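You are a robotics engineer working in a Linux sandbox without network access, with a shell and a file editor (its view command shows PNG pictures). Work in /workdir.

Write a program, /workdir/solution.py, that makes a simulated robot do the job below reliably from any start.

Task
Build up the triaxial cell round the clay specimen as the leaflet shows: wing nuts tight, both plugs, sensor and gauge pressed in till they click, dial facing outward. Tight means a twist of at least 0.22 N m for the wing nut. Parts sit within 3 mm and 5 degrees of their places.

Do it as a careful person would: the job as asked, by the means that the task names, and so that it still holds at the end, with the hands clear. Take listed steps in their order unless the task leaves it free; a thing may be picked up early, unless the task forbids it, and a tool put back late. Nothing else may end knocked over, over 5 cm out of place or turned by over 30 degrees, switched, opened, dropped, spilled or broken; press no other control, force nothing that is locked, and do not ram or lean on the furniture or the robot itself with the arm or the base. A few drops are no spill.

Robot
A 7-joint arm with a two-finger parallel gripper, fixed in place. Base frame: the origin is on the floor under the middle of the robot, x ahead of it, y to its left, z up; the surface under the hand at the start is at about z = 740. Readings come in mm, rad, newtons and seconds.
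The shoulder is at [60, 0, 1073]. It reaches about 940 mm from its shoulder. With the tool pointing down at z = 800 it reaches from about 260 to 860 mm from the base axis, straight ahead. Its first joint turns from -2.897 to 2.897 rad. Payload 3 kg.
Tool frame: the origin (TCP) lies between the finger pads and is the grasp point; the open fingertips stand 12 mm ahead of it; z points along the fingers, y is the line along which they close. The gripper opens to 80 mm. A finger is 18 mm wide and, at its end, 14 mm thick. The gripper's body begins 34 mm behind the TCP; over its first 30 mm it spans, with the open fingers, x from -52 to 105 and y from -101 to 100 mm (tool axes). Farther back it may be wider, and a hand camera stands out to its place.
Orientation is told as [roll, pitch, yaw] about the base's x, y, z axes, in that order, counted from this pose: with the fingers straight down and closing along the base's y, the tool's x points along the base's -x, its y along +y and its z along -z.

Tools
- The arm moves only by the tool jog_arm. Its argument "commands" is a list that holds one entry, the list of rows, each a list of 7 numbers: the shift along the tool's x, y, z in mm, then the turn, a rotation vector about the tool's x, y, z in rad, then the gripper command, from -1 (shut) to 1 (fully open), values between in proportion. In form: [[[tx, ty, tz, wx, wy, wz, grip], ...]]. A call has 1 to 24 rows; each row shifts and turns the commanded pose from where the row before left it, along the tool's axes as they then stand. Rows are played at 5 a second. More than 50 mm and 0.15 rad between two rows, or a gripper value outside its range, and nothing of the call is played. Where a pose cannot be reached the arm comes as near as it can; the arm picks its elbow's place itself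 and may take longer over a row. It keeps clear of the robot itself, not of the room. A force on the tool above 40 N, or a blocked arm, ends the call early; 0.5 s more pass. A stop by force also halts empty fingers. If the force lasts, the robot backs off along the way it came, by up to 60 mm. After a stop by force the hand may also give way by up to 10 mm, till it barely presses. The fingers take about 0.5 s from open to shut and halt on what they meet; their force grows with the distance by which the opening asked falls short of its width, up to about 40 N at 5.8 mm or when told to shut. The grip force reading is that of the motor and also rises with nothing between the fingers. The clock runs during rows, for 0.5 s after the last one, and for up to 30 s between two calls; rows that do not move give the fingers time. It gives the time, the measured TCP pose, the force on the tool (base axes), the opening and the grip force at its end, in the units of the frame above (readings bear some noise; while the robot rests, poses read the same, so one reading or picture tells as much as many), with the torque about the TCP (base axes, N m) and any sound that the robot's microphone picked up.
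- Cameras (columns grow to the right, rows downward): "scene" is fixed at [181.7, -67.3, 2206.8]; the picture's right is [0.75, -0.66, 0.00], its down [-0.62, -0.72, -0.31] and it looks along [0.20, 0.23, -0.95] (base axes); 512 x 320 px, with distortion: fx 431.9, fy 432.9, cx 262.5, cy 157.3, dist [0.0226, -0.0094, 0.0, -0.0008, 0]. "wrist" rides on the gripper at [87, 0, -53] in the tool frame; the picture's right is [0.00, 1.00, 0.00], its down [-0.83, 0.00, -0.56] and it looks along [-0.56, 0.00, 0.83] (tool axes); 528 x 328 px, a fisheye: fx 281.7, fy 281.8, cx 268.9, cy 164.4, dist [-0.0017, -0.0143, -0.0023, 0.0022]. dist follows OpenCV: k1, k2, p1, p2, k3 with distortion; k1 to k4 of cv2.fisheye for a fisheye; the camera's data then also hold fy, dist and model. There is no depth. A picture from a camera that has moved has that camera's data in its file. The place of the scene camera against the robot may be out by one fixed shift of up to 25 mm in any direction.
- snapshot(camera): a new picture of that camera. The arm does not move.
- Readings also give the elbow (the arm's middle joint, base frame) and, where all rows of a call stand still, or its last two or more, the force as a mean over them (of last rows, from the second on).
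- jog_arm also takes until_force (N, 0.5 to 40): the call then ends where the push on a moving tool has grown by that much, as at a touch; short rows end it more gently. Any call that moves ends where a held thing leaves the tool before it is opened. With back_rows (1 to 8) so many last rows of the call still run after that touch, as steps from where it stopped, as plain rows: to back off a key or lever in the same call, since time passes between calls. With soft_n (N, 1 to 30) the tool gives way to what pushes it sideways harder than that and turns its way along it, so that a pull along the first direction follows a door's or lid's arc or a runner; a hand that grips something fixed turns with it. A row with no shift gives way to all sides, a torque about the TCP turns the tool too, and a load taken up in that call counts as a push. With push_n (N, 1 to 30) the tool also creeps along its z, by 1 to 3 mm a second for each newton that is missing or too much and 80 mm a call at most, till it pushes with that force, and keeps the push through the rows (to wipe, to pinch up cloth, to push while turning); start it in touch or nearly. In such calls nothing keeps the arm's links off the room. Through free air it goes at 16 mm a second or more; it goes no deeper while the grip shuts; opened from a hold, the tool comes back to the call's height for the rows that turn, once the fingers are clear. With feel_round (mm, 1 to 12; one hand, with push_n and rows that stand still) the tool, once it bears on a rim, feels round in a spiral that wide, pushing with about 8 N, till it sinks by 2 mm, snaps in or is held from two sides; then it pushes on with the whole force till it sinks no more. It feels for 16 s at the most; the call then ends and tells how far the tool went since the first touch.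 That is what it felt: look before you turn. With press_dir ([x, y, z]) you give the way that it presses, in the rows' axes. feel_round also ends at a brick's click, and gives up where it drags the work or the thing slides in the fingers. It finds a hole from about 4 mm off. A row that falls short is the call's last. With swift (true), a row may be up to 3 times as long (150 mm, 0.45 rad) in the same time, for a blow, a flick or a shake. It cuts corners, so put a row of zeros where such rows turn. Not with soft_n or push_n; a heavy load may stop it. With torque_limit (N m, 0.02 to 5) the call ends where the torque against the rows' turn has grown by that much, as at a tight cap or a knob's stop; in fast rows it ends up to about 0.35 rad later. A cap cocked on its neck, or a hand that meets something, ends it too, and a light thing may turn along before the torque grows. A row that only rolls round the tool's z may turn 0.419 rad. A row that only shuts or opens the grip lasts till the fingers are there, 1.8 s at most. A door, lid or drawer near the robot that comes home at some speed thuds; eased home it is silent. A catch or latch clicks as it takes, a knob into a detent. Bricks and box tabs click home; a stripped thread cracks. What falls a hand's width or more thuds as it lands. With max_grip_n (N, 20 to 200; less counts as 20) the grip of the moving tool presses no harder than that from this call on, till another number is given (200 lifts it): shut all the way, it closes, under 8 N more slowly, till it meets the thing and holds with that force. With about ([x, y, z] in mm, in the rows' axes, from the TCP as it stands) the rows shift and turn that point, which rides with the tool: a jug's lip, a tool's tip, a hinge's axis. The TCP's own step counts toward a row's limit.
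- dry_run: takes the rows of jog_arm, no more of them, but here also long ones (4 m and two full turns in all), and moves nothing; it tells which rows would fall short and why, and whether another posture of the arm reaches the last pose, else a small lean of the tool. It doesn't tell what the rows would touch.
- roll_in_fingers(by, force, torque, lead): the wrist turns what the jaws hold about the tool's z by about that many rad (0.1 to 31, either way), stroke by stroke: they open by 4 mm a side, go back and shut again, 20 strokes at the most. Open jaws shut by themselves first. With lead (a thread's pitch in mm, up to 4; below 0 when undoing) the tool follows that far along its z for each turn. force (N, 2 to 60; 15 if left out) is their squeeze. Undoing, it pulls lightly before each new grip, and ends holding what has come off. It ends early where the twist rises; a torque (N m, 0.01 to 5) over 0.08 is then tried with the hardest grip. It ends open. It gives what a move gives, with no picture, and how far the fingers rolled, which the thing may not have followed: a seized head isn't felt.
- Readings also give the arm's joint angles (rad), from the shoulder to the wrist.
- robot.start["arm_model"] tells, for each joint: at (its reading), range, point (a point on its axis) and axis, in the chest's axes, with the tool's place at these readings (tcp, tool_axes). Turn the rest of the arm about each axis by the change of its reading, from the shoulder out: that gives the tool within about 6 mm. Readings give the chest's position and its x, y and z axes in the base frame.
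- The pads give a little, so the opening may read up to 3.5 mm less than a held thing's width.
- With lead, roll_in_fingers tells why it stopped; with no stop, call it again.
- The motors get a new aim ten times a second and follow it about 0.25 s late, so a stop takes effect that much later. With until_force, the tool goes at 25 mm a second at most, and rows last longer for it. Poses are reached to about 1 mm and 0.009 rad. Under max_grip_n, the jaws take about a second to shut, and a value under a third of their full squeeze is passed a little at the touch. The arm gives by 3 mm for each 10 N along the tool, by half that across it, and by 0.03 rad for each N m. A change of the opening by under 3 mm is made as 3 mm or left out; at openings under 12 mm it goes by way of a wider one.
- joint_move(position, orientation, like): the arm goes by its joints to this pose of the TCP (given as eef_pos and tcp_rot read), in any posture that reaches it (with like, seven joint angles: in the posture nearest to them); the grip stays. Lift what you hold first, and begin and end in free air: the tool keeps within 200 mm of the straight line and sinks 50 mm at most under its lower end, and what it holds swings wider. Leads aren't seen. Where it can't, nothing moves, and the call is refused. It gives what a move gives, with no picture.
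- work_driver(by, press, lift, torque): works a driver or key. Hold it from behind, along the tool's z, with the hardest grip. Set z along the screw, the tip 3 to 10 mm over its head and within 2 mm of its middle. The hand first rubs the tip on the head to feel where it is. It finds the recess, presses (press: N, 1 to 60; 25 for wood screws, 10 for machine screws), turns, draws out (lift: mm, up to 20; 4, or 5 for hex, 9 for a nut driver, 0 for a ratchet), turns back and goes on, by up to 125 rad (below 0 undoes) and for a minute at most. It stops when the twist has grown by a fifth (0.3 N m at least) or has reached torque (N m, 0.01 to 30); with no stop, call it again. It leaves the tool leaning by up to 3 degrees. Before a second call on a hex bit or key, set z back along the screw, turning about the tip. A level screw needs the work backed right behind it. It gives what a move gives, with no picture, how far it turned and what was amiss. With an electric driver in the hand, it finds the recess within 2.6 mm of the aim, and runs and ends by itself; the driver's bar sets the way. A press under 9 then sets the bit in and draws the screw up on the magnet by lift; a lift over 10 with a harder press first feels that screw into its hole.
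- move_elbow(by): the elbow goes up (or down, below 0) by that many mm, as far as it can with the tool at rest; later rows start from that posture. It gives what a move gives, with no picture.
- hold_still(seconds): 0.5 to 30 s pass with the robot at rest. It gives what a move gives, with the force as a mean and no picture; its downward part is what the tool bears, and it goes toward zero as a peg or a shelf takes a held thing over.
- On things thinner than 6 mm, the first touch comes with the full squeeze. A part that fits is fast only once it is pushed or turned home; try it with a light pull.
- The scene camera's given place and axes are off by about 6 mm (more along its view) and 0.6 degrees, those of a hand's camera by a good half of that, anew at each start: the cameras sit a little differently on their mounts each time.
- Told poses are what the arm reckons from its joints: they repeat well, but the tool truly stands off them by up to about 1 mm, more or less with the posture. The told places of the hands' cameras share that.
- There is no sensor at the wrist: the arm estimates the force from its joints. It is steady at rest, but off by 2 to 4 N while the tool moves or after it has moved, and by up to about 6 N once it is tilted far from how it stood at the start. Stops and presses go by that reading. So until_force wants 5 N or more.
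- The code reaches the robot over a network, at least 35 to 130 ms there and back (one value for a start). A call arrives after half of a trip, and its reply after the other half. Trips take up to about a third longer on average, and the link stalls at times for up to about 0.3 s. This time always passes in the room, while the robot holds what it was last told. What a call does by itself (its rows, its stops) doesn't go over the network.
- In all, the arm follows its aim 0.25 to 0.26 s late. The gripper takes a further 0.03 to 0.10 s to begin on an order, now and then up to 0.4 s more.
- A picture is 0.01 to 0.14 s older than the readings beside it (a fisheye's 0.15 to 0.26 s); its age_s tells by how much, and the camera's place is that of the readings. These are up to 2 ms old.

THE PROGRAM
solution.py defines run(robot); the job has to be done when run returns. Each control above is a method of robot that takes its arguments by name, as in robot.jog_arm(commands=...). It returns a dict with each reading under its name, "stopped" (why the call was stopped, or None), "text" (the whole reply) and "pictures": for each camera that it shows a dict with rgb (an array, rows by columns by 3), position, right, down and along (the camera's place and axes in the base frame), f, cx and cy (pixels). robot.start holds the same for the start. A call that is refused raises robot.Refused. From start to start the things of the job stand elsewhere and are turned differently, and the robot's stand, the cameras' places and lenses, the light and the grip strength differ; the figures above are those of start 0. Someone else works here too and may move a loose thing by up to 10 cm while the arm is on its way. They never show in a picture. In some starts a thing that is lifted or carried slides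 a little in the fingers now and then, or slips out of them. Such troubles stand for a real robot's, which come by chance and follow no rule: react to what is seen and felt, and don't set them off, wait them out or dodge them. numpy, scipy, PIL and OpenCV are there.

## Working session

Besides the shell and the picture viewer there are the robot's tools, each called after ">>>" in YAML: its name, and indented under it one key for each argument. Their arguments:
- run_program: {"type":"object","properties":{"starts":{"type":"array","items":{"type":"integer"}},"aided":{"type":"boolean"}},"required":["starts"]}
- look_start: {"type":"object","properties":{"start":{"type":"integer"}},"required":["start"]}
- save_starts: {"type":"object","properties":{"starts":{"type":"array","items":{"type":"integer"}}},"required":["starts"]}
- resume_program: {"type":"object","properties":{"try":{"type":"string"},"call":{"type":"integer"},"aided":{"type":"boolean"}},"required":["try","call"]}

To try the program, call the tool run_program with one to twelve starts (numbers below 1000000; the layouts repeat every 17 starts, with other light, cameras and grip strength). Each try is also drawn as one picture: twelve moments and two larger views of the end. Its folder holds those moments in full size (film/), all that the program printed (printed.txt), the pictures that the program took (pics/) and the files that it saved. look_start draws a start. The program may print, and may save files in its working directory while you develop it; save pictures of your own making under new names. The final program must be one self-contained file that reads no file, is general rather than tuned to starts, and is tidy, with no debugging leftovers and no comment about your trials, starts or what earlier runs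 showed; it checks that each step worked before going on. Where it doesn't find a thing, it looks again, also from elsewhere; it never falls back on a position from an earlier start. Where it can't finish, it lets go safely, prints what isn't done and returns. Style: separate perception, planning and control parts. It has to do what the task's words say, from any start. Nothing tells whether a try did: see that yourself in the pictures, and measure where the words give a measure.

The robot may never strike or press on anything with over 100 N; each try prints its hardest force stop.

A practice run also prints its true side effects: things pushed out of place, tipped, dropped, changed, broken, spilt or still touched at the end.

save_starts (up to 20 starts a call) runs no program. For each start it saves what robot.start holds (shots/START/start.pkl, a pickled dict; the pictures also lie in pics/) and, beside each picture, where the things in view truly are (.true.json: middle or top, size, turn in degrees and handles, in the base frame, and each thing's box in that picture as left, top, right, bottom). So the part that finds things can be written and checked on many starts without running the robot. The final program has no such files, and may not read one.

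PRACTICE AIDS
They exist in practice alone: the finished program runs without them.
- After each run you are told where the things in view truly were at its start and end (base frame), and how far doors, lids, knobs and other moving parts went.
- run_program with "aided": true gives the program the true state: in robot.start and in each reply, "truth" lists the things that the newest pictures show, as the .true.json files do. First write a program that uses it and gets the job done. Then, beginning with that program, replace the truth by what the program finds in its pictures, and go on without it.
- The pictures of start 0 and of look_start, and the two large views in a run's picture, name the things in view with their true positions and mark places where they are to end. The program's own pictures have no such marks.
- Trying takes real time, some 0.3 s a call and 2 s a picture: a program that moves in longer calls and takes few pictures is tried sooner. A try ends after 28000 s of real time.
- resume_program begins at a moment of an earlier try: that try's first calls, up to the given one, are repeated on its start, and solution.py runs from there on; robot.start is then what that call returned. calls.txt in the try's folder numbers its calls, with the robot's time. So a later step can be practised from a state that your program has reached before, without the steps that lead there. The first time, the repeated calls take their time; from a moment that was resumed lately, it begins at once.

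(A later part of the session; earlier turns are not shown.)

```bash
cd /workdir; cat dev/hook.py; cat dev/lg.sh; cat dev/build.py
```

```text
# ---- development only: logging and checkpoints
import pickle,json,os,time,traceback
np.set_printoptions(precision=1,suppress=True,linewidth=200)
CFG={"save":True,"cap":3800,"chance":0.6,"most":{"nut":3}}
NAMES={'cell base':'base','red sealing ring':'ring','porous disc':'disc','clay specimen':'specimen','brass loading cap':'cap','steel ball':'ball','clear cell wall':'wall','blue cell head':'head','loading ram':'ram','wing nut':'nut','yellow vent plug':'vent plug','blue pressure sensor':'sensor','pressure gauge':'gauge','red blanking plug':'red plug','ball holder':'holder','ribbed parts board':'tray'}
JOINTS=open('joints.pkl','wb'); LOG=open('log.txt','w'); STATE=dict(calls=0,truth=[],pics=0,job=None)
def log(*a): print(f"[{STATE['calls']}]",*a,file=LOG,flush=True)
class Spy:
    def __init__(s,r): s.r=r; s.start=r.start; s.Refused=r.Refused
    def __getattr__(s,n):
        def f(**k):
            STATE['calls']+=1; r=getattr(s.r,n)(**k)
            if n in('jog_arm','joint_move'): pickle.dump((STATE['calls'],n,k.get('commands',[0])[0],r['eef_pos'],r['tcp_rot'],r['joint angles'],r['stopped']),JOINTS); JOINTS.flush()
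            if n=='snapshot': STATE['truth']=r.get('truth',[]); STATE['pics']+=1
            elif n!='dry_run' and not STATE.get('quiet'):
                if r['time_s']>CFG.get('cap',4200) and not STATE.get('capped'): STATE['capped']=1; raise KeyError('time cap')
                if 'leant' in r['text']: print(STATE['calls'],'LEANT',end=' ')
                extra=[l for l in r['text'].split('\n') if l and not l.startswith(('time_s','eef','tcp_','force','moment','width','gripper_f','joint','elbow','chest','mean f','mean m')) and 'stops so far' not in l]
                extra=[e.split('; the commanded pose')[0].replace('the force on the tool changed by as much as was asked','touch')[:200].replace('stopped: the twist at the wrist rose to the torque asked for','TORQUE').replace('fingers rolled: ','') for e in extra]
                if extra and not k.get('torque_limit')==TORQUE and not (len(extra)==1 and extra[0].endswith('touch') and k.get('until_force',0)<9) or len(k)>1 and 'max_grip_n' not in k and 'until_force' not in k and ('torque_limit' not in k or CFG.get('strokes')): log('  ',n[:4],*[f'{a}={b}' for a,b in k.items() if a not in('lead','force','commands','press_dir','position','orientation','like')],np.array(r['eef_pos']),'F',r['force'],*(('M',r['moment'][2],'yaw',r['tcp_rot'][2]) if n[:4]=='roll' or 'torque_limit' in k else ()),'w',r['width'],extra)
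            return r
        return f
def err(t):
    c=[x for x in STATE['truth'] if NAMES.get(x['name'])==t.kind]
    if not c: return ''
    x=min(c,key=lambda x:np.linalg.norm(x['centre']-t.middle)); return f"TB {x['centre']-t.middle} t{x['tilt']} y{x['yaw']:.0f}"
def wrap_method(cls,name,before=None,after=None):
    old=getattr(cls,name)
    def new(s,*a,**k):
        if before: before(s,*a,**k)
        try: r=old(s,*a,**k)
        except Trouble as e:
            if not hasattr(e,'said'): e.said=1; log('TROUBLE',name,e); str(e)!='forced' and print(STATE['calls'],str(e)[-24:],end='; ')
            raise
        if after: after(s,r,*a,**k)
        return r
    setattr(cls,name,new)
tl=lambda T:round(math.degrees(math.acos(max(-1,min(1,-T[2,2])))))
def _c0(s,t,p,*a): STATE['was']=t.pose
wrap_method(Bench,'confirm',_c0,lambda s,r,t,p,*a:log('confirm',t.kind,round(r,2),'moved',t.pose[:3,3]-STATE['was'][:3,3],round(gap(t.pose,STATE['was'])[1],3),err(t)))
wrap_method(Fitter,'pick',lambda s,p,t:log('PICK',p.kind,p.middle,'cost',round(t.cost),'tilt',tl(t.start@t.hold.pose),tl(t.end@t.hold.pose),'->',t.stand.way,t.stand.host and t.stand.host.kind,'w',t.hold.width,t.hold.exact,t.start_opening),lambda s,r,p,t:log('picked',r,s.arm.width))
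wrap_method(Fitter,'place'); wrap_method(Fitter,'put_back',lambda s,*a:log('PUT BACK')); wrap_method(Job,'set_aside',lambda s,p:log('ASIDE',p.kind),lambda s,r,p:log('aside',r)); wrap_method(Scout,'look_round',lambda s,p:log('LOOK ROUND',p))
wrap_method(Fitter,'lower',None,lambda s,r,*a,**k:log('L',round(r,1),(s.arm.pose-a[0])[:2,3]))
wrap_method(Scout,'seek_lost',lambda s,t:log('SEEK LOST',t[0],t[1]),lambda s,r,t:log('found',*((r.middle,round(r.merit,2),err(r)) if r else ('NOTHING',))))
wrap_method(Bench,'lose',lambda s,t,*a:log('LOSE',t.kind,t.middle))
wrap_method(Scout,'seek',lambda s,k:log('SEEK',k),lambda s,r,k:log('found',r.middle,r.merit,err(r)))
def _look(s,p):
    if CFG.get('save'): pickle.dump(dict(rgb=p.rgb,tool=p.tool,opening=p.opening,load=p.load and (p.load.kind,p.load.pose),things=[(t.kind,t.pose,t.fitted) for t in s.bench.things if t is not s.arm.load],truth=STATE['truth'],mount=s.bench.camera.mount,grey=s.bench.camera.grey),open(f"look{STATE['calls']:04d}.pkl",'wb'))
wrap_method(Scout,'look',None,_look)
_fit_load=fit_load
def fit_load(p,tk):
    n=p.load; f=_fit_load(p,tk); d=inverse(p.tool)@f.pose@inverse(n.pose)@p.tool
    log('in hand',f.kind,*(() if f is n else ('SLID',d[:3,3],round(math.degrees(turn_vector(d)[1]),1),'nominal',err(n),'fit')),err(f)); return f
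def checkpoint(s,name):
    b=s.bench; idx=lambda t:None if t is None else b.things.index(t)
    d=dict(things=[{k:v for k,v in vars(t).items() if k not in('shape','views')} for t in b.things],foot=[(t.kind,t.pose) for t in b.footprint],cam=vars(b.camera),seats=[idx(x.part) for x in s.seats],aim=s.arm.aim,opening=s.arm.opening,kin=vars(s.kinematics),last=b.traces,tight=s.tight)
    pickle.dump(d,open(f"cp{STATE['calls']}.pkl",'wb')); log('CHECKPOINT',name,'t',s.arm.reading['time_s'],'cpu',round(time.process_time()))
wrap_method(Scout,'survey',None,lambda s,r:(log('survey missing',s.bench.missing(),' '.join(f'{t.kind[:4]}{t.merit:.2f}' for t in s.bench.things)),checkpoint(s,'survey')))
wrap_method(Job,'fit',None,lambda s,r,seat:checkpoint(s,seat.name))
wrap_method(Fitter,'tighten_nut',None,lambda s,r,n:log('TIGHT',round(r,2)))
wrap_method(Fitter,'run_down',None,lambda s,r,n:log('RUN DOWN',r,round(n.pose[2,3]-s.bench.one('head').pose[2,3]-HEAD_TOP,2)))
wrap_method(Fitter,'push_round',None,lambda s,r,a,p,t:p<0.1 and s.arm.reading['stopped'] and log('L',round(r,2),'T' if s.arm.twisted else 'x',s.arm.reading['moment'][2]))
wrap_method(Fitter,'caught',None,lambda s,r:log('caught',r))
wrap_method(Job,'sits',None,lambda s,r,seat,p,sl:log('SITS',r,(p.pose-seat.pose(s.bench))[:3,3]))
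wrap_method(Job,'tighten',None,lambda s,r:checkpoint(s,'tight'))
wrap_method(Scout,'lift_elbow',lambda s,sp:STATE.update(q=s.arm.joints),lambda s,r,sp:np.abs(STATE['q']-s.arm.joints).max()>0.05 and log('ELBOW',STATE['q'][2],s.arm.joints[2]))
wrap_method(Scout,'ease',lambda s,*a:(log('EASE',s.arm.load and s.arm.load.kind),print('E',end=' ')))
NUM=int(os.getcwd().split('start')[-1]) if 'start' in os.getcwd().split('/')[-1] else 0
DROPS=1000<=NUM<2000; RNG=np.random.default_rng(NUM); DROPPED={}
def _arm_drop(s,p,t):
    STATE['drop']=None
    if DROPS and DROPPED.get(p.kind,0)<CFG.get('most',{}).get(p.kind,1) and RNG.random()<CFG.get('chance',0.6):
        way=np.linalg.norm((t.end-t.start)[:2,3])+100+max(0,t.end[2,3]-800); STATE['drop']=RNG.uniform(30,way)
wrap_method(Fitter,'pick',_arm_drop)
_jog=Arm.jog
def jog(s,steps,**k):
    if s.load and STATE.get('drop') is not None and not k:
        d=np.cumsum([np.linalg.norm(x[:3,3]) for x in steps])
        if d[-1]>STATE['drop']:
            i=int(np.searchsorted(d,STATE['drop'])); STATE['drop']=None; kind=s.load.kind; DROPPED[kind]=DROPPED.get(kind,0)+1
            rows=s.rows(steps[:i+1]); s.opening=float(np.clip(s.width+(-14 if kind in HELD_FROM_INSIDE else 12),0,80)); rows+=s.rows(steps[i+1:i+3]+[LEVEL]*3)
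            if len(rows)>24: s.call('jog_arm',commands=[rows[:-24][:24]])
            s.call('jog_arm',commands=[rows[-24:]]); s.aim=s.pose; log('FORCED DROP',kind,s.pose[:3,3]); print('D',kind,end=' ')
            raise Slipped('forced')
        STATE['drop']-=d[-1]
    return _jog(s,steps,**k)
Arm.jog=jog
def drop_job(job):
    if not job.bench.things: job.survey()
    job.run_down=lambda nut:job.sight_nut(nut) or job.rise() or True
    skip=()
    for seat in job.seats:
        if seat.part or seat.kind in skip: continue
        if seat.kind in('wall','head'): job.clear_the_way()
        try: job.fit(seat)
        except Trouble as e:
            print('FAILED',seat.name,end='; '); log('FAILED',seat.name,e); job.withdraw()
            skip+=('disc','specimen','cap','ball','ram') if seat.kind in('disc','specimen','cap','ball') else ('head','nut','vent plug','ram') if seat.kind in('wall','head') else ()
wrap_method(Bench,'adopt',None,lambda s,r,k,p,c:log('adopt',k,c,r and (r.middle,round(r.merit,2),r.pose[2,:3].round(2).tolist(),err(r)),err(Thing(k,frame(c)@frame(-SHAPES[k].middle))) if not r else ''))
def restore(robot,path):
    d=pickle.load(open(path,'rb')); st=pickle.load(open('/workdir/shots/0/start.pkl','rb'))
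    real=robot.start; robot.start=st; job=Job(robot); robot.start=real
    job.arm.reading=robot.hold_still(seconds=0.5); job.arm.aim,job.arm.opening=d['aim'],d['opening']
    b=job.bench; vars(b.camera).update(d['cam']); vars(job.kinematics).update(d['kin']); b.traces=d['last']; job.tight=d['tight']
    for x in d['things']: t=Thing(x['kind'],x['pose']); vars(t).update(x); b.things.append(t)
    b.footprint=[Thing(*x) for x in d['foot']]
    for seat,k in zip(job.seats,d['seats']): seat.part=None if k is None else b.things[k]
    STATE['calls']=int(os.path.basename(path)[2:-4])+1
    return job
def run(robot):
    robot=Spy(robot)
    job=restore(robot,'/workdir/runs/'+CFG['resume']) if CFG.get('resume') else Job(robot)
    if CFG.get('resume'):
        job.survey=lambda:None; _fit=job.fit; job.fit=lambda seat:seat.part or _fit(seat); _t=job.tighten; job.tighten=lambda:job.tight or _t()
    try: experiment(job) if 'experiment' in globals() else drop_job(job) if DROPS else job.build()
    except Exception as e: print(repr(e) if isinstance(e,Trouble) or STATE.get('capped') else traceback.format_exc()[-500:])
    job.withdraw(); print('undone',job.undone()[:1],end=' ')
    print('calls',STATE['calls'],'pics',STATE['pics'],'cpu',round(time.process_time()),'mb',__import__('resource').getrusage(0).ru_maxrss//1024,'t',job.arm.reading['time_s'])
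# lg.sh run [from] [to] [start]: compact log (V=regex of lines to leave out)
f=$(ls -d /workdir/runs/$(printf %03d $1)_*${4:-}| head -1)/log.txt
awk -v a=${2:-0} -v b=${3:-99999} '{ if (match($0,/^\[[0-9]+\]/)) {n=substr($0,2,RLENGTH-2)+0} if (n>=a && n<=b) print }' $f | sed "s/  */ /g; s/\[ /[/g; s/'//g" | grep -v "${V:-zzzz}" | cut -c1-${W:-190} | awk '{ if ($2=="L") printf " | L%s %s%s", $3,$4,$5; else printf "\n%s", $0 } END {print ""}' | head -${N:-70}
import glob,sys
parts=[open(f).read().strip('\n') for f in sorted(glob.glob('/workdir/src/s*.py'))]
parts+=[open(f).read().strip('\n') for f in sys.argv[1:]]
src='\n\n\n'.join(parts)+'\n'
compile(src,'solution.py','exec')
open('/workdir/solution.py','w').write(src)
```

```bash
cd /workdir; cat src/s36_bench.py src/s62_scout.py
```

```text
# ============================================================================
# Perception, 4: what is believed to be on the bench
# ============================================================================

# Things are looked for in rounds, plain ones first, so that they are not taken for the faint ones.
ROUNDS = [["base"], ["leaflet", "head", "rack", "ring", "tray"],
          ["disc", "disc", "specimen", "cap", "gauge", "sensor", "red plug", "vent plug", "holder"],
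          ["wall", "nut", "nut", "nut", "nut"], ["ram"], ["ball"]]
LEAST_MERIT = {"leaflet": 0.5, "wall": 0.04, "ram": 0.08, "nut": 0.08, "ball": 0.1}
FURNISHINGS = ("base", "leaflet", "rack", "tray")
TOPS = {"tray": (7.6, RAIL_TOP), "rack": (RACK_TOP,), "base": (PLATE_TOP,), "head": (HEAD_TOP,)}


def turn_to_vent(head, pictures):
    """The head looks the same after a quarter turn, but for its vent. Turns it so that the vent lies on a dark spot."""
    def darkness(pose):
        points = np.r_[VENT_PLACE, HEAD_TOP] + np.vstack([1.2 * circle(8), 5.5 * circle(8)])
        depths = []
        for picture in pictures:
            pixels = picture.project(apply(pose, points))
            if picture.shows(pixels).all() and not head.shape.hides(points, apply(inverse(pose), picture.eye)).any():
                spot, round_it = sample(picture.tones, pixels)[:, 2].reshape(2, -1)
                depths.append(np.sort(round_it)[1] - spot.mean())
        return max(depths, default=0.1)
    head.pose = max((head.pose @ turn_z(k * math.pi / 2) for k in range(4)), key=darkness)


def add_details(thing, pictures, others):
    if thing.kind == "head":
        turn_to_vent(thing, pictures)
    if thing.kind in ("nut", "gauge") and not thing.upright:
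        thing.pose = tilted(thing, pictures, others).pose


class Bench:
    """The things found so far, and the ways in which new pictures correct them."""

    def __init__(self, camera):
        self.camera, self.things, self.footprint, self.traces = camera, [], [], []

    def all(self, kind):
        return [thing for thing in self.things if thing.kind == kind]

    def one(self, kind):
        return next(iter(self.all(kind)), None)

    def loose(self, kind):
        """Of the things of this kind that are not fitted yet, the one that showed best."""
        return max((thing for thing in self.all(kind) if not thing.fitted), key=lambda thing: thing.merit, default=None)

    def besides(self, thing):
        return [other for other in self.things if other is not thing]

    def missing(self):
        kinds = sum(ROUNDS, [])
        for thing in self.things:
            kinds.remove(thing.kind)
        return kinds

    def find(self, kinds, pictures, centre, reach):
        """Looks for things of these kinds round the centre, and takes in those that are found."""
        for round_ in ROUNDS:
            wanted = [kind for kind in kinds if kind in round_]
            if not wanted:
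                continue
            known = [thing for thing in self.things if thing.kind != "tray" or not {"disc", "ring"} & set(wanted)]
            for merit, thing in search(wanted, pictures, known, centre, reach):
                if (thing.kind in wanted and merit > LEAST_MERIT.get(thing.kind, 0.12)
                        and all(overlap(thing, other) < 4 for other in self.things)):
                    thing.merit = merit
                    add_details(thing, best_views(thing, pictures), self.things)
                    wanted.remove(thing.kind)
                    self.things.append(thing)
        self.traces = [(kind, place) for kind, place in self.traces if kind in self.missing() + [None]]

    def suspects(self, kind, pictures, centre, reach):
        """What may be a dropped thing of this kind, on the bench or on something else: the likeliest first."""
        floors = [(None, 0.0)] + [(thing, thing.pose[2, 3] + top - TABLE_Z) for thing in self.things for top in TOPS.get(thing.kind, ())
                                  if np.linalg.norm((thing.middle - centre)[:2]) < reach + thing.shape.size]
        rests, found = [rest for rest in RESTS + FALLEN if rest.pose[2, 3] != RAIL_TOP], []
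        for support, floor in floors:
            known = [other for other in self.besides(support)
                     if other.pose[2, 3] > TABLE_Z + floor - 15 or not other.fitted and other.kind != "base"]
            area = (support.middle, support.shape.size) if support and reach > support.shape.size else (centre, reach)
            found += [(merit * self.trust(thing), thing) for merit, thing in search([kind], pictures, known, *area, floor, rests)
                      if abs(sunk(thing, self.things)) < 8]
        return sorted(found, key=lambda pair: -pair[0])

    def trust(self, thing):
        """The cell has many edges and glints of its own, so a small thing that seems to lie on it has to show well."""
        on_the_cell = np.linalg.norm((thing.middle - self.one("base").middle)[:2]) < 125 and thing.bottom > TABLE_Z + 5
        return 0.42 if on_the_cell else 1.0

    def adopt(self, kind, pictures, centre):
        """Takes in a dropped thing, if close pictures show one at the centre. Gives it, or None."""
        trials = self.suspects(kind, pictures, centre, 30)[:3]
        if kind != "ball":
            trials = [tilted(thing, pictures, self.things, True) for _, thing in trials]
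            trials = [(Evidence(thing, pictures, self.things).merit * self.trust(thing), thing) for thing in trials]
        trials = [(merit, thing) for merit, thing in trials
                  if sunk(thing, self.things) < 4 and math.dist(thing.middle, centre) < 20 + 0.5 * thing.shape.size]
        merit, best = max(trials, key=lambda pair: pair[0], default=(0, None))
        if merit < 1.4 * LEAST_MERIT.get(kind, 0.12):
            return None
        if kind == "head":
            turn_to_vent(best, pictures)
        best.merit, best.views = 1 + merit, pictures
        self.things.append(best)
        return best

    def lose(self, thing, place=None):
        """Forgets a thing, but for the place round which it may be."""
        self.things.remove(thing)
        self.traces.append((thing.kind, np.r_[(thing.middle if place is None else place)[:2], TABLE_Z]))

    def surroundings(self, thing):
        """What a thing can hide behind, or cannot reach into. The tray carries things."""
        return [other for other in self.besides(thing) if other.kind != "tray" or thing.kind not in ("disc", "ring")]

    def move(self, thing, pose):
        """The cell moves as a whole with its base or its head, and whatever stands in the rack moves with the rack."""
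        change, cell = pose @ inverse(thing.pose), thing.kind == "base" or thing.kind == "head" and thing.fitted
        for other in self.besides(thing):
            if cell and (other.fitted or other.kind == "base") or other.racked and thing.kind == "rack":
                other.pose = change @ other.pose
        thing.pose = pose

    def confirm(self, thing, pictures):
        """Corrects the pose of a thing that should be about where it was. Gives its merit, or 0 if it is not there."""
        def rated(trial, favour=1.0):
            return favour * Evidence(trial, pictures, others).merit, trial
        others, floor = self.surroundings(thing), (thing.bottom - TABLE_Z) * (thing.bottom > TABLE_Z + 5)
        if thing.kind == "ball":
            trials = search_ball(pictures, others, thing.middle, 20, floor)
        else:
            turns = np.radians(range(0, 180, 12)) if thing.kind == "nut" and thing.upright else [0.0]
            trials = [Thing(thing.kind, thing.pose), *comb(thing, pictures, others, turns, 6 if thing.fitted else 12, 1.2, 2)]
            trials = [rated(settle(trial, pictures, others), favour) for trial, favour in zip(trials, (1.15, 1, 1))]
            if thing.racked:
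                trials.append(rated(cocked(thing, pictures, others)))
            if thing.kind not in FURNISHINGS and not thing.upright:
                trials += search([thing.kind], pictures, others, thing.middle, 20, floor, RESTS + FALLEN)
            level = [pair for pair in trials if thing.kind in ("nut", "gauge") and not pair[1].upright and not pair[1].leaning]
            if level:
                trials.append(rated(tilted(max(level, key=lambda pair: pair[0])[1], pictures, others)))
        merit, best = max(trials, key=lambda pair: pair[0], default=(0.0, thing))
        if merit < 0.7 * LEAST_MERIT.get(thing.kind, 0.12):
            return 0.0
        self.move(thing, best.pose)
        return merit

    def watch(self, thing, picture):
        """Confirms a thing by a new picture and the last few of it, or by the new one alone if they disagree.

        A nut on its rod mirrors the head and may hardly show. It counts as being there if the head is.
        """
        earlier, others = thing.views[-3:], self.surroundings(thing)
        thing.views = earlier + [picture]
        merit = self.confirm(thing, thing.views)
        if earlier and Evidence(thing, [picture], others).edges < 0.4 * Evidence(thing, earlier, others).edges:
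            thing.views = [picture]
            merit = self.confirm(thing, thing.views)
        if not merit and thing.kind == "nut" and thing.bottom > TABLE_Z + WALL_HEIGHT and thing.upright:
            return self.confirm(self.one("head"), [picture])
        return merit

    def review(self, pictures, place, reach):
        """Checks the things within reach of a place, which may have been pushed."""
        for thing in [thing for thing in self.things if np.linalg.norm((thing.middle - place)[:2]) < reach + thing.shape.size]:
            views = best_views(thing, pictures)
            if thing.fitted or thing.kind == "ball" or Evidence(thing, views, self.surroundings(thing)).seen < 1.2:
                continue
            thing.views = []
            if not self.confirm(thing, views):
                if thing.kind in FURNISHINGS:
                    self.relocate(thing, pictures)
                else:
                    self.lose(thing)

    def marks(self, thing):
        """What can show where a thing stands: the thing, and for the base of the closed cell also its head."""
        return [thing] + [head for head in self.all("head") if head.fitted and thing.kind == "base"]

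    def best_shown(self, things, picture):
        """Of these things, the one that the picture shows best, or None if it shows too little of each."""
        things = [thing for thing in things if Outline(picture, thing).share > 0.38]
        return max(things, key=lambda thing: Evidence(thing, [picture], self.besides(thing)).merit, default=None)

    def relocate(self, thing, pictures):
        """Finds a thing that has been moved along with all that it carries."""
        mark = self.marks(thing)[-1]
        others = [other for other in self.besides(thing) if not other.fitted and not other.racked]
        for merit, found in search([mark.kind], pictures, others, mark.middle, 160, mark.pose[2, 3] - TABLE_Z)[:1]:
            poses = [found.pose @ turn_z(k * math.pi / 2) for k in range(1 if mark is thing else 4)]
            if merit > 0.08:
                self.move(mark, min(poses, key=lambda pose: gap(pose, mark.pose)[1]))

    def calibrate_by_fingers(self, pictures):
        align_fingers(self.camera, pictures)
        calibrate(self.camera, pictures, [], [])

    def calibrate_by_base(self, finger_pictures, pictures):
        """Takes the bench's grey from round the base, and refines the camera's seat with the base's many edges."""
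        base = self.one("base")
        spots = np.vstack([base.pose[:3, 3] + radius * circle(60) for radius in (160, 220)])
        greys = [sample(p.rgb, p.project(spots))[p.shows(p.project(spots))] for p in pictures]
        self.camera.grey = np.median(np.vstack(greys), axis=0).astype(np.float32)
        calibrate(self.camera, finger_pictures, [(base, best_views(base, pictures, 6))], self.things)

    def calibrate_by_all(self, finger_pictures, pictures):
        plain = [thing for thing in self.things if thing.kind in ("base", "head", "rack", "ring", "disc", "cap", "holder")]
        calibrate(self.camera, finger_pictures, [(t, best_views(t, pictures, 5)) for t in plain], self.things, (2.5, 2, 1.5))
# ============================================================================
# Control, 2: travelling over the bench and looking at it
# ============================================================================

class Scout:
    """Takes the hand from place to place, takes pictures and keeps the belief about the bench up to date."""

    def __init__(self, robot):
        self.arm, self.kinematics = Arm(robot), Kinematics(robot.start)
        self.bench = Bench(Camera(robot.start["pictures"]["wrist"], self.arm.pose))
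        self.grasp = np.eye(4)

    def space(self, without=None):
        """The room round the hand. It keeps higher than anything that is not found yet.

        The empty hand also keeps over whatever someone may move meanwhile. A load is carried low, lest it fall far.
        """
        things = [thing for thing in self.bench.things if thing not in (self.arm.load, without)]
        loose = [thing.kind for thing in things if not thing.fitted and thing.kind not in FURNISHINGS and not self.arm.load]
        heights = [float(np.ptp(SHAPES[kind].skin[:, 2])) for kind in loose + self.bench.missing()]
        return Space(self.kinematics, things, max([28.0 if self.arm.load else 80.0] + heights), 35.0 * bool(self.bench.missing()))

    def carried(self):
        load = [apply(inverse(self.grasp), self.arm.load.shape.skin)] if self.arm.load else []
        return np.vstack([finger_points(self.arm.width)] + load)

    def lift_elbow(self, space):
        """Brings the elbow up again. Left to itself, it drifts sideways and down."""
        way, rise = elbow_swing(space, self.arm.joints, self.arm.aim)
        if way > 40 and rise < 80:
            if rise:
                self.arm.move(raised(self.arm.aim, rise))
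            with contextlib.suppress(self.arm.robot.Refused):
                self.arm.call("move_elbow", by=300)

    def travel(self, goal, work=None):
        """Goes to the goal, or as far down to it as the arm has room, by a way that the robot says it can follow."""
        space, arm = self.space(), self.arm
        like = self.kinematics.reach([goal if work is None else work])[0][0]
        for remedy in (None, lambda: self.lift_elbow(space), lambda: self.ease(space, goal)):
            if remedy:
                remedy()
            for route in routes(space, arm.joints, arm.aim, goal, like, self.carried(), bool(arm.load)):
                if arm.can_follow(route):
                    with contextlib.suppress(Unreachable):
                        arm.move(*route)
                        return
                    break
        raise Unreachable("there is no way there")

    def hover(self, tool):
        """Goes to the travelling height over a pose, in a posture that leaves the arm room on its way down to it."""
        space, arm = self.space(), self.arm
        over = raised(tool, space.cruise_lack([tool], self.carried())[0])
        self.travel(over, tool)
        if not (arm.load and suits(space, arm.joints, tool)):
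            self.lift_elbow(space)
        if not suits(space, arm.joints, tool):
            high = raised(arm.aim, 60)
            arm.move(high)
            arm.take_posture(high, self.kinematics.solve([high], self.kinematics.reach([tool])[0])[0][0])
        if gap(arm.aim, over)[0] > 3:
            arm.move(over)

    def ease(self, space, goal):
        """Goes high over the bench and takes up the posture there that suits the goal."""
        azimuth = self.kinematics.azimuth(self.arm.aim[:3, 3])
        top = self.kinematics.around(azimuth, 480, TABLE_Z + 500)
        ways = list(ways_up(space, self.arm.aim, top, self.carried()))
        self.arm.follow(next(filter(self.arm.can_follow, ways), ways[-1]))
        if self.arm.pose[2, 3] < top[2] - 60:
            raise Trouble("the arm cannot rise")
        high = frame(top) @ turn_z(azimuth - self.kinematics.azimuth(goal[:3, 3])) @ frame(axes=goal[:3, :3])
        self.arm.take_posture(high, self.kinematics.reach([high])[0][0])

    def look(self):
        self.arm.rest()
        rgb = self.arm.robot.snapshot(camera="wrist")["pictures"]["wrist"]["rgb"]
        load = Thing(self.arm.load.kind, self.arm.pose @ inverse(self.grasp)) if self.arm.load else None
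        return Picture(self.bench.camera, rgb, self.arm.pose, self.arm.width, load)

    def look_from(self, views):
        """Pictures from those of the views that the arm can get to."""
        pictures = []
        for view in views:
            with contextlib.suppress(Trouble):
                self.travel(view)
                pictures.append(self.look())
        return pictures

    def look_at(self, spots, side=0.0):
        space = self.space()
        views = [close_view(space, stop, side) for stop in tour(spots, self.arm.aim[:3, 3])]
        return self.look_from([view for view in views if view is not None])

    def survey(self):
        """Calibrates the camera and finds all things: first from high up, then from close by."""
        bench, kinematics = self.bench, self.kinematics
        pictures = self.look_from(ring_of_views(kinematics, np.radians(range(90, 9, -20)), 380, -0.2))
        fingers = pictures[-1:]
        for opening in (50, 22):
            self.arm.set_fingers(opening)
            fingers.append(self.look())
        self.arm.set_fingers(80)
        bench.calibrate_by_fingers(fingers)
        pictures += self.look_from(ring_of_views(kinematics, np.radians(range(-10, -71, -20)), 380, -0.2))
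        bench.find(["base"], pictures, kinematics.shoulder, 850)
        middle = kinematics.azimuth(bench.one("base").middle) if bench.things else 0.0
        sweep = np.radians(range(-53, 60, 15) if bench.things else range(-90, 91, 15))
        pictures += self.look_from(ring_of_views(kinematics, middle + sweep, 590, 0.0))
        bench.things.clear()
        bench.find(["base"], pictures, kinematics.shoulder, 850)
        if not bench.things:
            raise Trouble("the cell's base is nowhere to be seen")
        bench.calibrate_by_base(fingers, pictures)
        centre = bench.one("base").pose[:3, 3]
        bench.find(bench.missing(), pictures, centre, 700)
        small = [thing for thing in bench.things if thing.kind not in FURNISHINGS]
        small += [thing for merit, thing in search(["nut"], pictures, bench.things, centre, 700)[:2] if merit > 0.05]
        pictures += self.look_at([np.r_[thing.middle[:2], TABLE_Z] for thing in small])
        bench.calibrate_by_all(fingers, pictures)
        bench.things = [thing for thing in bench.things if thing.kind in FURNISHINGS]
        bench.find(bench.missing(), pictures, centre, 700)
        bench.footprint = [Thing(thing.kind, thing.pose) for thing in bench.things]

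    def seek_round(self, kind, spots, centre, reach):
        """Looks down on the spots, and then closely at whatever may be a thing of this kind. Gives the thing, or None."""
        bench = self.bench
        self.arm.set_fingers(80)
        pictures = self.look_at([spot for spot in spots if 240 < self.kinematics.radius(spot) < 950])
        bench.review(pictures, centre, 0.6 * reach)
        suspects = [thing.middle for merit, thing in bench.suspects(kind, pictures, centre, reach) if merit > 0.03]
        for spot in [spot for k, spot in enumerate(suspects) if all(math.dist(spot, other) > 25 for other in suspects[:k])][:3]:
            close = [picture for side in (-0.9, 0.0, 0.9) for picture in self.look_at([spot], side)]
            if thing := bench.adopt(kind, close, spot):
                return thing
        return None

    def seek_lost(self, trace):
        kind, place = trace
        thing = self.seek_round(kind, place + 75 * circle(4), place, 190)
        if thing:
            self.bench.traces = [other for other in self.bench.traces if other is not trace]
        return thing

    def seek(self, kind):
        """Looks for a missing thing: round the places where one was lost, and then all over the bench."""
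        for trace in [trace for trace in self.bench.traces[::-1] if trace[0] == kind]:
            if thing := self.seek_lost(trace):
                return thing
        grid = np.mgrid[-60:1000:130, -1000:1000:130, TABLE_Z:TABLE_Z + 1].reshape(3, -1).T
        if thing := self.seek_round(kind, grid[outside(self.bench.footprint, grid) < 130], self.kinematics.shoulder, 950):
            return thing
        raise Trouble(f"the {kind} is nowhere to be seen")

    def look_round(self, place):
        """Finds out anew what stands round a place, from high enough to be clear of a cell that has been moved."""
        self.arm.set_fingers(80)
        azimuths = self.kinematics.azimuth(place) + np.array([-0.25, 0.0, 0.25])
        pictures = self.look_from(ring_of_views(self.kinematics, azimuths, np.clip(self.kinematics.radius(place), 400, 620), 0.0))
        self.bench.review(pictures, place, 100)
        self.bench.find(self.bench.missing(), pictures, place, 220)
```

```bash
cd /workdir; cat src/s64_fitter.py src/s66_job.py
```

```text
# ============================================================================
# Control, 3: taking a part and putting it somewhere
# ============================================================================

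PITCH, PLAY, TORQUE = 1.25, 0.8, 0.45
ROUND_THE_HUB, OFF_THE_WINGS, PAST_THE_WINGS = 24.0, 34.0, 58.0
LASH, RUN_UP, STANDS_FAST = 0.79, 0.2, 0.05
PROBES = np.vstack([np.zeros(3), circle(6), 1.9 * circle(12)])


class Fitter(Scout):
    """Carries out transfers. Each end of one is looked at first, and each step is checked by feel."""

    def rise(self):
        """Goes straight up to the travelling height."""
        self.arm.follow([raised(self.arm.aim, self.space().cruise_lack([self.arm.aim], self.carried())[0])], pace=20)

    def lower(self, tool, beyond=0.0, force=5.0):
        """Goes straight down to the pose, or a little beyond it, till something is met. Gives the height that is left."""
        left = self.arm.aim[2, 3] - tool[2, 3]
        if left < 25 or not self.arm.feel(raised(tool, 14), 8.0, 5.0):
            self.arm.feel(raised(tool, -beyond), force, 2.0)
        return self.arm.pose[2, 3] - tool[2, 3]

    def line_up(self, tool, height):
        """Stands the hand so high over the pose. It comes there from above, so that small corrections are not lost."""
        if self.arm.aim[2, 3] - tool[2, 3] < height + 4:
            self.arm.move(raised(self.arm.aim, tool[2, 3] + height + 4 - self.arm.aim[2, 3]))
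        self.arm.move(raised(tool, self.arm.aim[2, 3] - tool[2, 3] - 2), raised(tool, height), pace=25)

    def clear_height(self, tool, least):
        """How high over the pose the hand and its load are clear of everything near them."""
        return max(least, self.space().lack([tool], np.vstack([HAND_POINTS, self.carried()]), 7)[0] + 8)

    def pat(self, tool, opening, force=5.0):
        """Touches down on the pose with empty fingers. Gives how much higher than thought the touch is."""
        self.hover(tool)
        self.arm.set_fingers(opening)
        self.line_up(tool, self.clear_height(tool, 18))
        height = self.lower(tool, 5 + force / 2.5, force)
        self.rise()
        return height

    def feel_height(self, point, force=5.0):
        return self.pat(easiest(self.space(), touching(point), 0), 0, force)

    def sight(self, part, hold, expected):
        """Stands the hand over the part, if close looks show it where it is expected. Tells whether they do."""
        planned = expected @ hold.pose
        self.arm.set_fingers(80)
        self.hover(planned)
        for nearer in (0, 4):
            picture = self.look()
            if not nearer and Outline(picture, part).share < 0.3:
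                picture = [picture, *self.look_at([part.middle])][-1]
                self.hover(planned)
            if not self.bench.watch(part, picture):
                raise Missing(f"the {part.kind} is not where it was")
            part.pose = respun(part, expected)
            tool = part.pose @ hold.pose
            distance, angle = gap(planned, tool)
            if distance > 4 or angle > 0.12:
                return False
            self.line_up(tool, self.clear_height(tool, 30) - nearer)
        part.views = []
        return True

    def reach_round(self, part, hold, opening):
        self.arm.set_fingers(opening)
        if self.lower(part.pose @ hold.pose) > 2.5:
            raise Trouble(f"something is in the way of the fingers at the {part.kind}")
        if self.arm.reading["stopped"]:
            self.arm.follow([raised(self.arm.aim, 1.2)])

    def pick(self, part, transfer):
        """Takes the part and lifts it. Tells whether it was there to be taken."""
        arm, hold = self.arm, transfer.hold
        if not self.sight(part, hold, transfer.start):
            return False
        self.reach_round(part, hold, transfer.start_opening)
        if not hold.takes(arm.set_fingers(HELD_FROM_INSIDE.get(part.kind, 0.0), GENTLE.get(part.kind, 200.0))):
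            arm.set_fingers(transfer.start_opening)
            raise Missing(f"the fingers did not get the {part.kind}")
        self.arm.load, self.grasp = part, centred(inverse(part.pose) @ arm.pose, hold.pose)
        self.rise()
        return True

    def look_at_load(self):
        """Takes a picture, and corrects the grasp where the part has moved between the pads."""
        picture = self.look()
        if not 4 < self.arm.width < 68:
            raise Slipped("the part slipped out of the fingers")
        self.grasp = inverse(fit_load(picture, self.arm.load.pose @ self.grasp).pose) @ picture.tool
        return picture

    def place(self, stand, pose, opening):
        """Brings the held part to a stand, in this pose, and lets go of it there."""
        part, change, pictures = self.arm.load, LEVEL, []
        self.hover(pose @ self.grasp)
        hosts = self.bench.marks(stand.host) if stand.host else []
        for nearer, marks in ((0, hosts), (4, hosts[:1])):
            pictures.append(self.look_at_load())
            if mark := self.bench.best_shown(marks, pictures[-1]):
                before = stand.host.pose
                if not self.bench.confirm(mark, pictures):
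                    raise Trouble(f"the {mark.kind} is not where it was")
                change = stand.host.pose @ inverse(before) @ change
            tool = change @ pose @ self.grasp
            self.line_up(tool, self.clear_height(tool, 20) - nearer)
        with contextlib.suppress(Slipped):
            getattr(self, "put_" + stand.way)(tool)
        part.pose = change @ (pose if stand.way == "screw" else respun(Thing(part.kind, stand.pose), pose))
        part.racked, part.shunned = stand.host is not None and stand.host.kind == "rack", []
        self.let_go(opening)

    def put_back(self, opening):
        """Returns the held part to where it was taken from, or else lays it on a free place, where it may topple."""
        part = self.arm.load
        shunned, rack = part.shunned, self.bench.one("rack") if part.racked else None
        try:
            self.rise()
            self.place(Stand(part.pose, [LEVEL], "slide" if rack else "lay", rack), part.pose, opening)
        except Slipped:
            raise
        except Trouble:
            spots = Planner(self.space(), self.bench, part).free_spots(1)
            if not spots:
                raise
            pose = frame(spots[0][0] - np.r_[part.middle[:2], part.bottom]) @ part.pose
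            self.rise()
            self.place(Stand(pose, [LEVEL], "lay"), pose, opening)
        part.shunned = shunned

    def let_go(self, opening):
        inside = self.arm.load.kind in HELD_FROM_INSIDE
        self.arm.load = None
        self.arm.set_fingers(opening if inside else max(opening, self.arm.width + 5))
        self.rise()

    def put_lay(self, tool):
        self.lower(tool, 5)

    def put_set(self, tool):
        if not -3.5 < self.lower(tool, 5) < 6:
            raise Trouble(f"the {self.arm.load.kind} does not come to rest at its height")
        if self.arm.load.kind == "ring":
            self.arm.follow([raised(self.arm.aim, 1.2)])

    def put_drop(self, tool):
        if self.lower(tool) > 3:
            raise Trouble(f"something is in the way of the {self.arm.load.kind}")

    def probe(self, tool, rim, step, force):
        """Touches down on the pose, and then round it, till the part sinks under the rim, but no deeper than it may."""
        left = 0.0
        for offset in step * PROBES:
            trial = shift(*offset) @ tool
            if offset.any():
                self.line_up(trial, left + 1.5)
            left = self.lower(trial, 6, force)
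            if left < -4.5:
                break
            if left < rim or self.arm.load.kind == "nut" and self.caught():
                return
        raise Trouble(f"the {self.arm.load.kind} does not go in")

    def caught(self):
        """Whether the held part resists a light pull."""
        return self.arm.feel(raised(self.arm.aim, 5), 7.0, 2.0)

    def put_slide(self, tool):
        """Lowers the part into or over its host."""
        kind = self.arm.load.kind
        self.probe(tool, 5.0 if kind in RACKED else 3.5, 1.3, 6.0 if kind in RACKED else 12.0)

    def put_press(self, tool):
        """Finds the socket, and pushes harder and harder till the part is heard to go home."""
        self.arm.heard = ""
        self.probe(tool, 0.5 * RACKED[self.arm.load.kind][1] + 1, 1.0, 10.0)
        for force in (16.0, 26.0, 34.0):
            if not self.arm.clicked:
                met = self.arm.feel(raised(self.arm.aim, tool[2, 3] - self.arm.aim[2, 3] - 14), force, 1.5)
                if not (met or self.arm.clicked or self.arm.reading["force"][2] > 10):
                    raise Trouble(f"the {self.arm.load.kind} is not in its socket")

    def put_screw(self, tool):
        """Feels the height of the rod's end beside the nut's bore, and then finds where the thread takes the nut."""
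        beside = tool @ shift(y=6)
        self.line_up(beside, 6)
        rim = self.lower(beside, 5)
        self.line_up(tool, rim + 1.5)
        self.probe(tool, rim - 1.0, 1.3, 5.0)

    def sight_nut(self, nut):
        """Stands the hand over a nut on its rod, square to its wings."""
        for _ in range(5):
            if self.sight(nut, *Planner(self.space(nut), self.bench, nut).upright_hold()):
                return
        raise Trouble("the fingers cannot get at a nut")

    def at_level(self, height):
        """The tool's present pose, but with the fingertips at this height."""
        return raised(self.arm.aim, height + TIP_AHEAD - self.arm.aim[2, 3])

    @contextlib.contextmanager
    def round_the_hub(self, nut):
        """From over a nut, the fingers go down beside its hub and up to its wings. In the end they stand square again."""
        self.arm.set_fingers(ROUND_THE_HUB)
        if self.lower(self.at_level(self.bench.one("head").pose[2, 3] + HEAD_TOP + 4)) > 2.5:
            raise Trouble("the fingers do not get round a nut")
        self.arm.roll(LASH - RUN_UP, ROUND_THE_HUB, torque_limit=1.5 * TORQUE)
        yield
        self.arm.roll(-LASH, OFF_THE_WINGS)
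        nut.pose = frame(nut.pose[:3, 3]) @ turn_z(heading(self.arm.pose[:3, 0]))

    def push_round(self, angle, pace, torque):
        """One stroke on a nut's wings, by this angle at most, or till it takes this torque. Gives how far it went."""
        end = self.kinematics.high[6] - 1.0
        if self.arm.joints[6] > end - min(angle, 1.0):
            self.arm.roll(-math.pi - RUN_UP, PAST_THE_WINGS)
        else:
            self.arm.roll(-RUN_UP, OFF_THE_WINGS)
        stroke = min(angle + RUN_UP, end - self.arm.joints[6])
        return self.arm.roll(stroke, ROUND_THE_HUB, pace, torque_limit=torque) - RUN_UP

    def run_down(self, nut):
        """Runs a nut down till it is nearly home, which the fingers feel on its hub. Tells whether it is."""
        self.sight_nut(nut)
        for _ in range(5):
            self.arm.set_fingers(12)
            nut.pose = raised(nut.pose, self.lower(self.at_level(nut.pose[2, 3] + HUB_TOP), 10))
            self.arm.follow([raised(self.arm.aim, 2.0)])
            play = nut.pose[2, 3] - self.bench.one("head").pose[2, 3] - HEAD_TOP
            if play < -1.5:
                raise Missing("the fingers feel no nut on the rod")
            if not PLAY + 0.5 < play < 10.5:
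                break
            with self.round_the_hub(nut):
                left = 2 * math.pi * (play - PLAY) / PITCH
                while left > 0.01:
                    left -= self.push_round(left, 0.41, 1.5 * TORQUE)
                    if self.arm.reading["stopped"]:
                        break
            self.arm.move(self.at_level(nut.pose[2, 3] + HUB_TOP + 3))
        self.rise()
        return play <= PLAY + 0.5

    def tighten_nut(self, nut):
        """Turns a nut on slowly, till it has twice withstood the torque without giving. Gives how far it went."""
        self.sight_nut(nut)
        strokes, stands = [], 0
        with self.round_the_hub(nut):
            while stands < 2 and len(strokes) < 45:
                strokes.append(self.push_round(0.6, 0.035, TORQUE))
                stands = stands + self.arm.twisted if strokes[-1] < STANDS_FAST else 0
        self.rise()
        if stands < 2:
            raise Trouble("a nut does not get tight")
        return sum(strokes)


def centred(measured, meant):
    """The grasp as measured, but for what the closing fingers set right: they draw the part to their middle."""
    error = inverse(meant) @ measured
    return meant @ frame(error[:3, 3] * (1, 0, 1)) @ turn(turn_vector(error) * (0, 1, 0))
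# ============================================================================
# Control, 4: the job
# ============================================================================

TRIES, AWKWARD = 24, 11.0


class Job(Fitter):
    """Works through the leaflet's steps, checks each of them, and sets right what went amiss."""

    def __init__(self, robot):
        super().__init__(robot)
        self.seats, self.tight = leaflet_seats(), False

    def carry(self, part, transfer):
        """Tries one transfer. Tells whether it was made; if not, the hand is empty and clear again."""
        try:
            try:
                if not self.pick(part, transfer):
                    return False
                self.place(transfer.stand, transfer.end, transfer.end_opening)
                return True
            except (Missing, Slipped):
                raise
            except Trouble:
                part.shunned.append(transfer.start @ transfer.hold.pose)
                place = (transfer.end if self.arm.load else part.pose)[:3, 3]
                if self.arm.load:
                    self.put_back(transfer.start_opening)
                    self.bench.traces += [(None, place)] * (transfer.stand.host is None)
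                self.rise()
                self.look_round(place)
            return False
        except Missing:
            self.bench.lose(part)
        except Slipped:
            self.arm.load = None
            self.bench.lose(part, self.arm.pose[:3, 3])
        self.rise()
        self.seek_lost(self.bench.traces[-1])
        return False

    def plan(self, part, goal=None):
        return Planner(self.space(part), self.bench, part).first_transfer(goal)

    def set_aside(self, part):
        """Moves a part to an open place on the bench. Tells whether there is a way to do that."""
        for _ in range(4):
            transfer = self.plan(part)
            if transfer is None:
                return False
            if self.carry(part, transfer) or part not in self.bench.things:
                break
        return True

    def clear_the_way(self):
        """Moves aside, while it is easier, the parts that the growing cell would crowd."""
        for part in [thing for thing in self.bench.things if thing.kind in (*RACKED, "nut")]:
            later = Planner(Space(self.kinematics, foreseen(self.bench, self.seats, part)), self.bench, part).access()
            if later > AWKWARD and Planner(self.space(part), self.bench, part).access() < later - 3:
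                self.set_aside(part)

    def find(self, kind):
        """A loose part of this kind. One that shows nowhere may lie under a part that is propped up."""
        if not self.bench.loose(kind):
            for part in [thing for thing in self.bench.things if thing.leaning]:
                self.bench.traces.append((kind, np.r_[part.middle[:2], TABLE_Z]))
                self.set_aside(part)
        return self.bench.loose(kind) or self.seek(kind)

    def fit(self, seat):
        misfits = 0
        for _ in range(TRIES):
            part, goal = self.find(seat.kind), goal_of(seat, self.bench)
            transfer = self.plan(part, goal)
            if transfer is None:
                if not any(map(self.set_aside, blockers(self.kinematics, self.bench, part))):
                    self.look_round(part.middle)
            elif self.carry(part, transfer):
                part.merit += 1
                if transfer.stand is goal:
                    if self.sits(seat, part, 1.6 + 0.4 * misfits):
                        part.fitted, seat.part = True, part
                        return
                    misfits += 1
        raise Trouble(f"the {seat.name} could not be fitted")

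    def sits(self, seat, part, slack):
        """Checks a part that has just been let go on its seat, and finishes what is left to do on it."""
        bench = self.bench
        if part.kind in ("ring", "ball"):
            part.pose = seat.pose(bench)
        if part.kind == "ring":
            self.press_ring_down()
        if part.kind == "ball":
            return self.feel_height(apply(part.pose, 7 * UP)) > -5 or bench.lose(part)
        if part.kind == "head":
            height = self.feel_height(apply(part.pose, BUSH_TOP * UP))
            part.pose = raised(part.pose, height)
            return abs(height) < 3 or bench.lose(part)
        if part.kind == "nut":
            with contextlib.suppress(Missing):
                return self.run_down(part)
            self.rise()
            return bench.lose(part)
        if part.kind in RACKED:
            return self.pressed_home(seat, part)
        if part.kind == "wall":
            bench.confirm(bench.one("base"), [self.look()])
            part.pose = seat.pose(bench)
            rim = apply(part.pose, 49.5 * circle(4) + WALL_HEIGHT * UP)
            return abs(self.feel_height(min(rim, key=self.kinematics.radius))) < 3 or bench.lose(part)
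        pictures = [self.look()]
        if not bench.confirm(bench.one("base"), pictures) or not bench.confirm(part, pictures):
            return bench.lose(part)
        return gap(part.pose, seat.pose(bench))[0] < slack + 1.5 * (part.kind == "ring")

    def press_ring_down(self):
        """The ring may hang on the boss. Open fingers that come down to the boss's top, both ways across, free it."""
        over = self.bench.one("base").pose @ shift(z=BOSS_TOP + TIP_AHEAD)
        tools = [[over @ turn_z(angle) @ spin @ FINGERS_DOWN for spin in HALF_TURNS] for angle in (0, math.pi / 2)]
        if max(self.pat(easiest(self.space(), pair, 80), 80, 12.0) for pair in tools) > 2.5:
            raise Trouble("the ring does not go down round the boss")

    def pressed_home(self, seat, part):
        """Feels whether the ram stands at its height. A push fit that has not clicked yet is pressed on its top."""
        top = apply(part.pose, (0, 0, part.shape.skin[:, 2].max()))
        if seat.way == "slide":
            return abs(self.feel_height(top)) < 2.5 or self.bench.lose(part)
        if not self.arm.clicked and self.feel_height(top, 36.0) < -5:
            return self.bench.lose(part)
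        return self.arm.clicked

    def tighten(self):
        """Tightens the nuts crosswise. One may ease the others, so it goes round till none of them goes on."""
        nuts, steady = [seat.part for seat in self.seats if seat.kind == "nut"], 0
        for _ in range(24):
            try:
                steady = steady + 1 if self.tighten_nut(nuts[0]) < 2 * RUN_UP else 1
                nuts.append(nuts.pop(0))
            except Trouble:
                steady = 0
                self.rise()
                self.look_round(nuts[0].middle)
            if steady == len(nuts):
                self.tight = True
                return
        raise Trouble("the nuts do not get tight")

    def build(self):
        self.survey()
        for seat in self.seats:
            if seat.kind in ("wall", "head"):
                self.clear_the_way()
            if seat.kind == "vent plug":
                self.tighten()
            self.fit(seat)

    def withdraw(self):
        """Sets down whatever the hand still holds, and takes the hand up and away."""
        with contextlib.suppress(Trouble):
            if self.arm.load:
                self.put_back(self.arm.width - 10)
        with contextlib.suppress(Trouble):
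            if self.arm.load:
                self.lower(raised(self.arm.aim, TABLE_Z - self.arm.aim[2, 3]))
                self.let_go(self.arm.width - 10)
        with contextlib.suppress(Trouble):
            self.rise()
            self.arm.follow([raised(self.arm.aim, 60)])

    def undone(self):
        return [seat.name for seat in self.seats if not seat.part] + ["tightening the nuts"] * (not self.tight)


def run(robot):
    job = Job(robot)
    try:
        job.build()
    except (Trouble, robot.Refused) as trouble:
        print(f"Stopped: {trouble}. Not done: {', '.join(job.undone())}.")
    job.withdraw()
```

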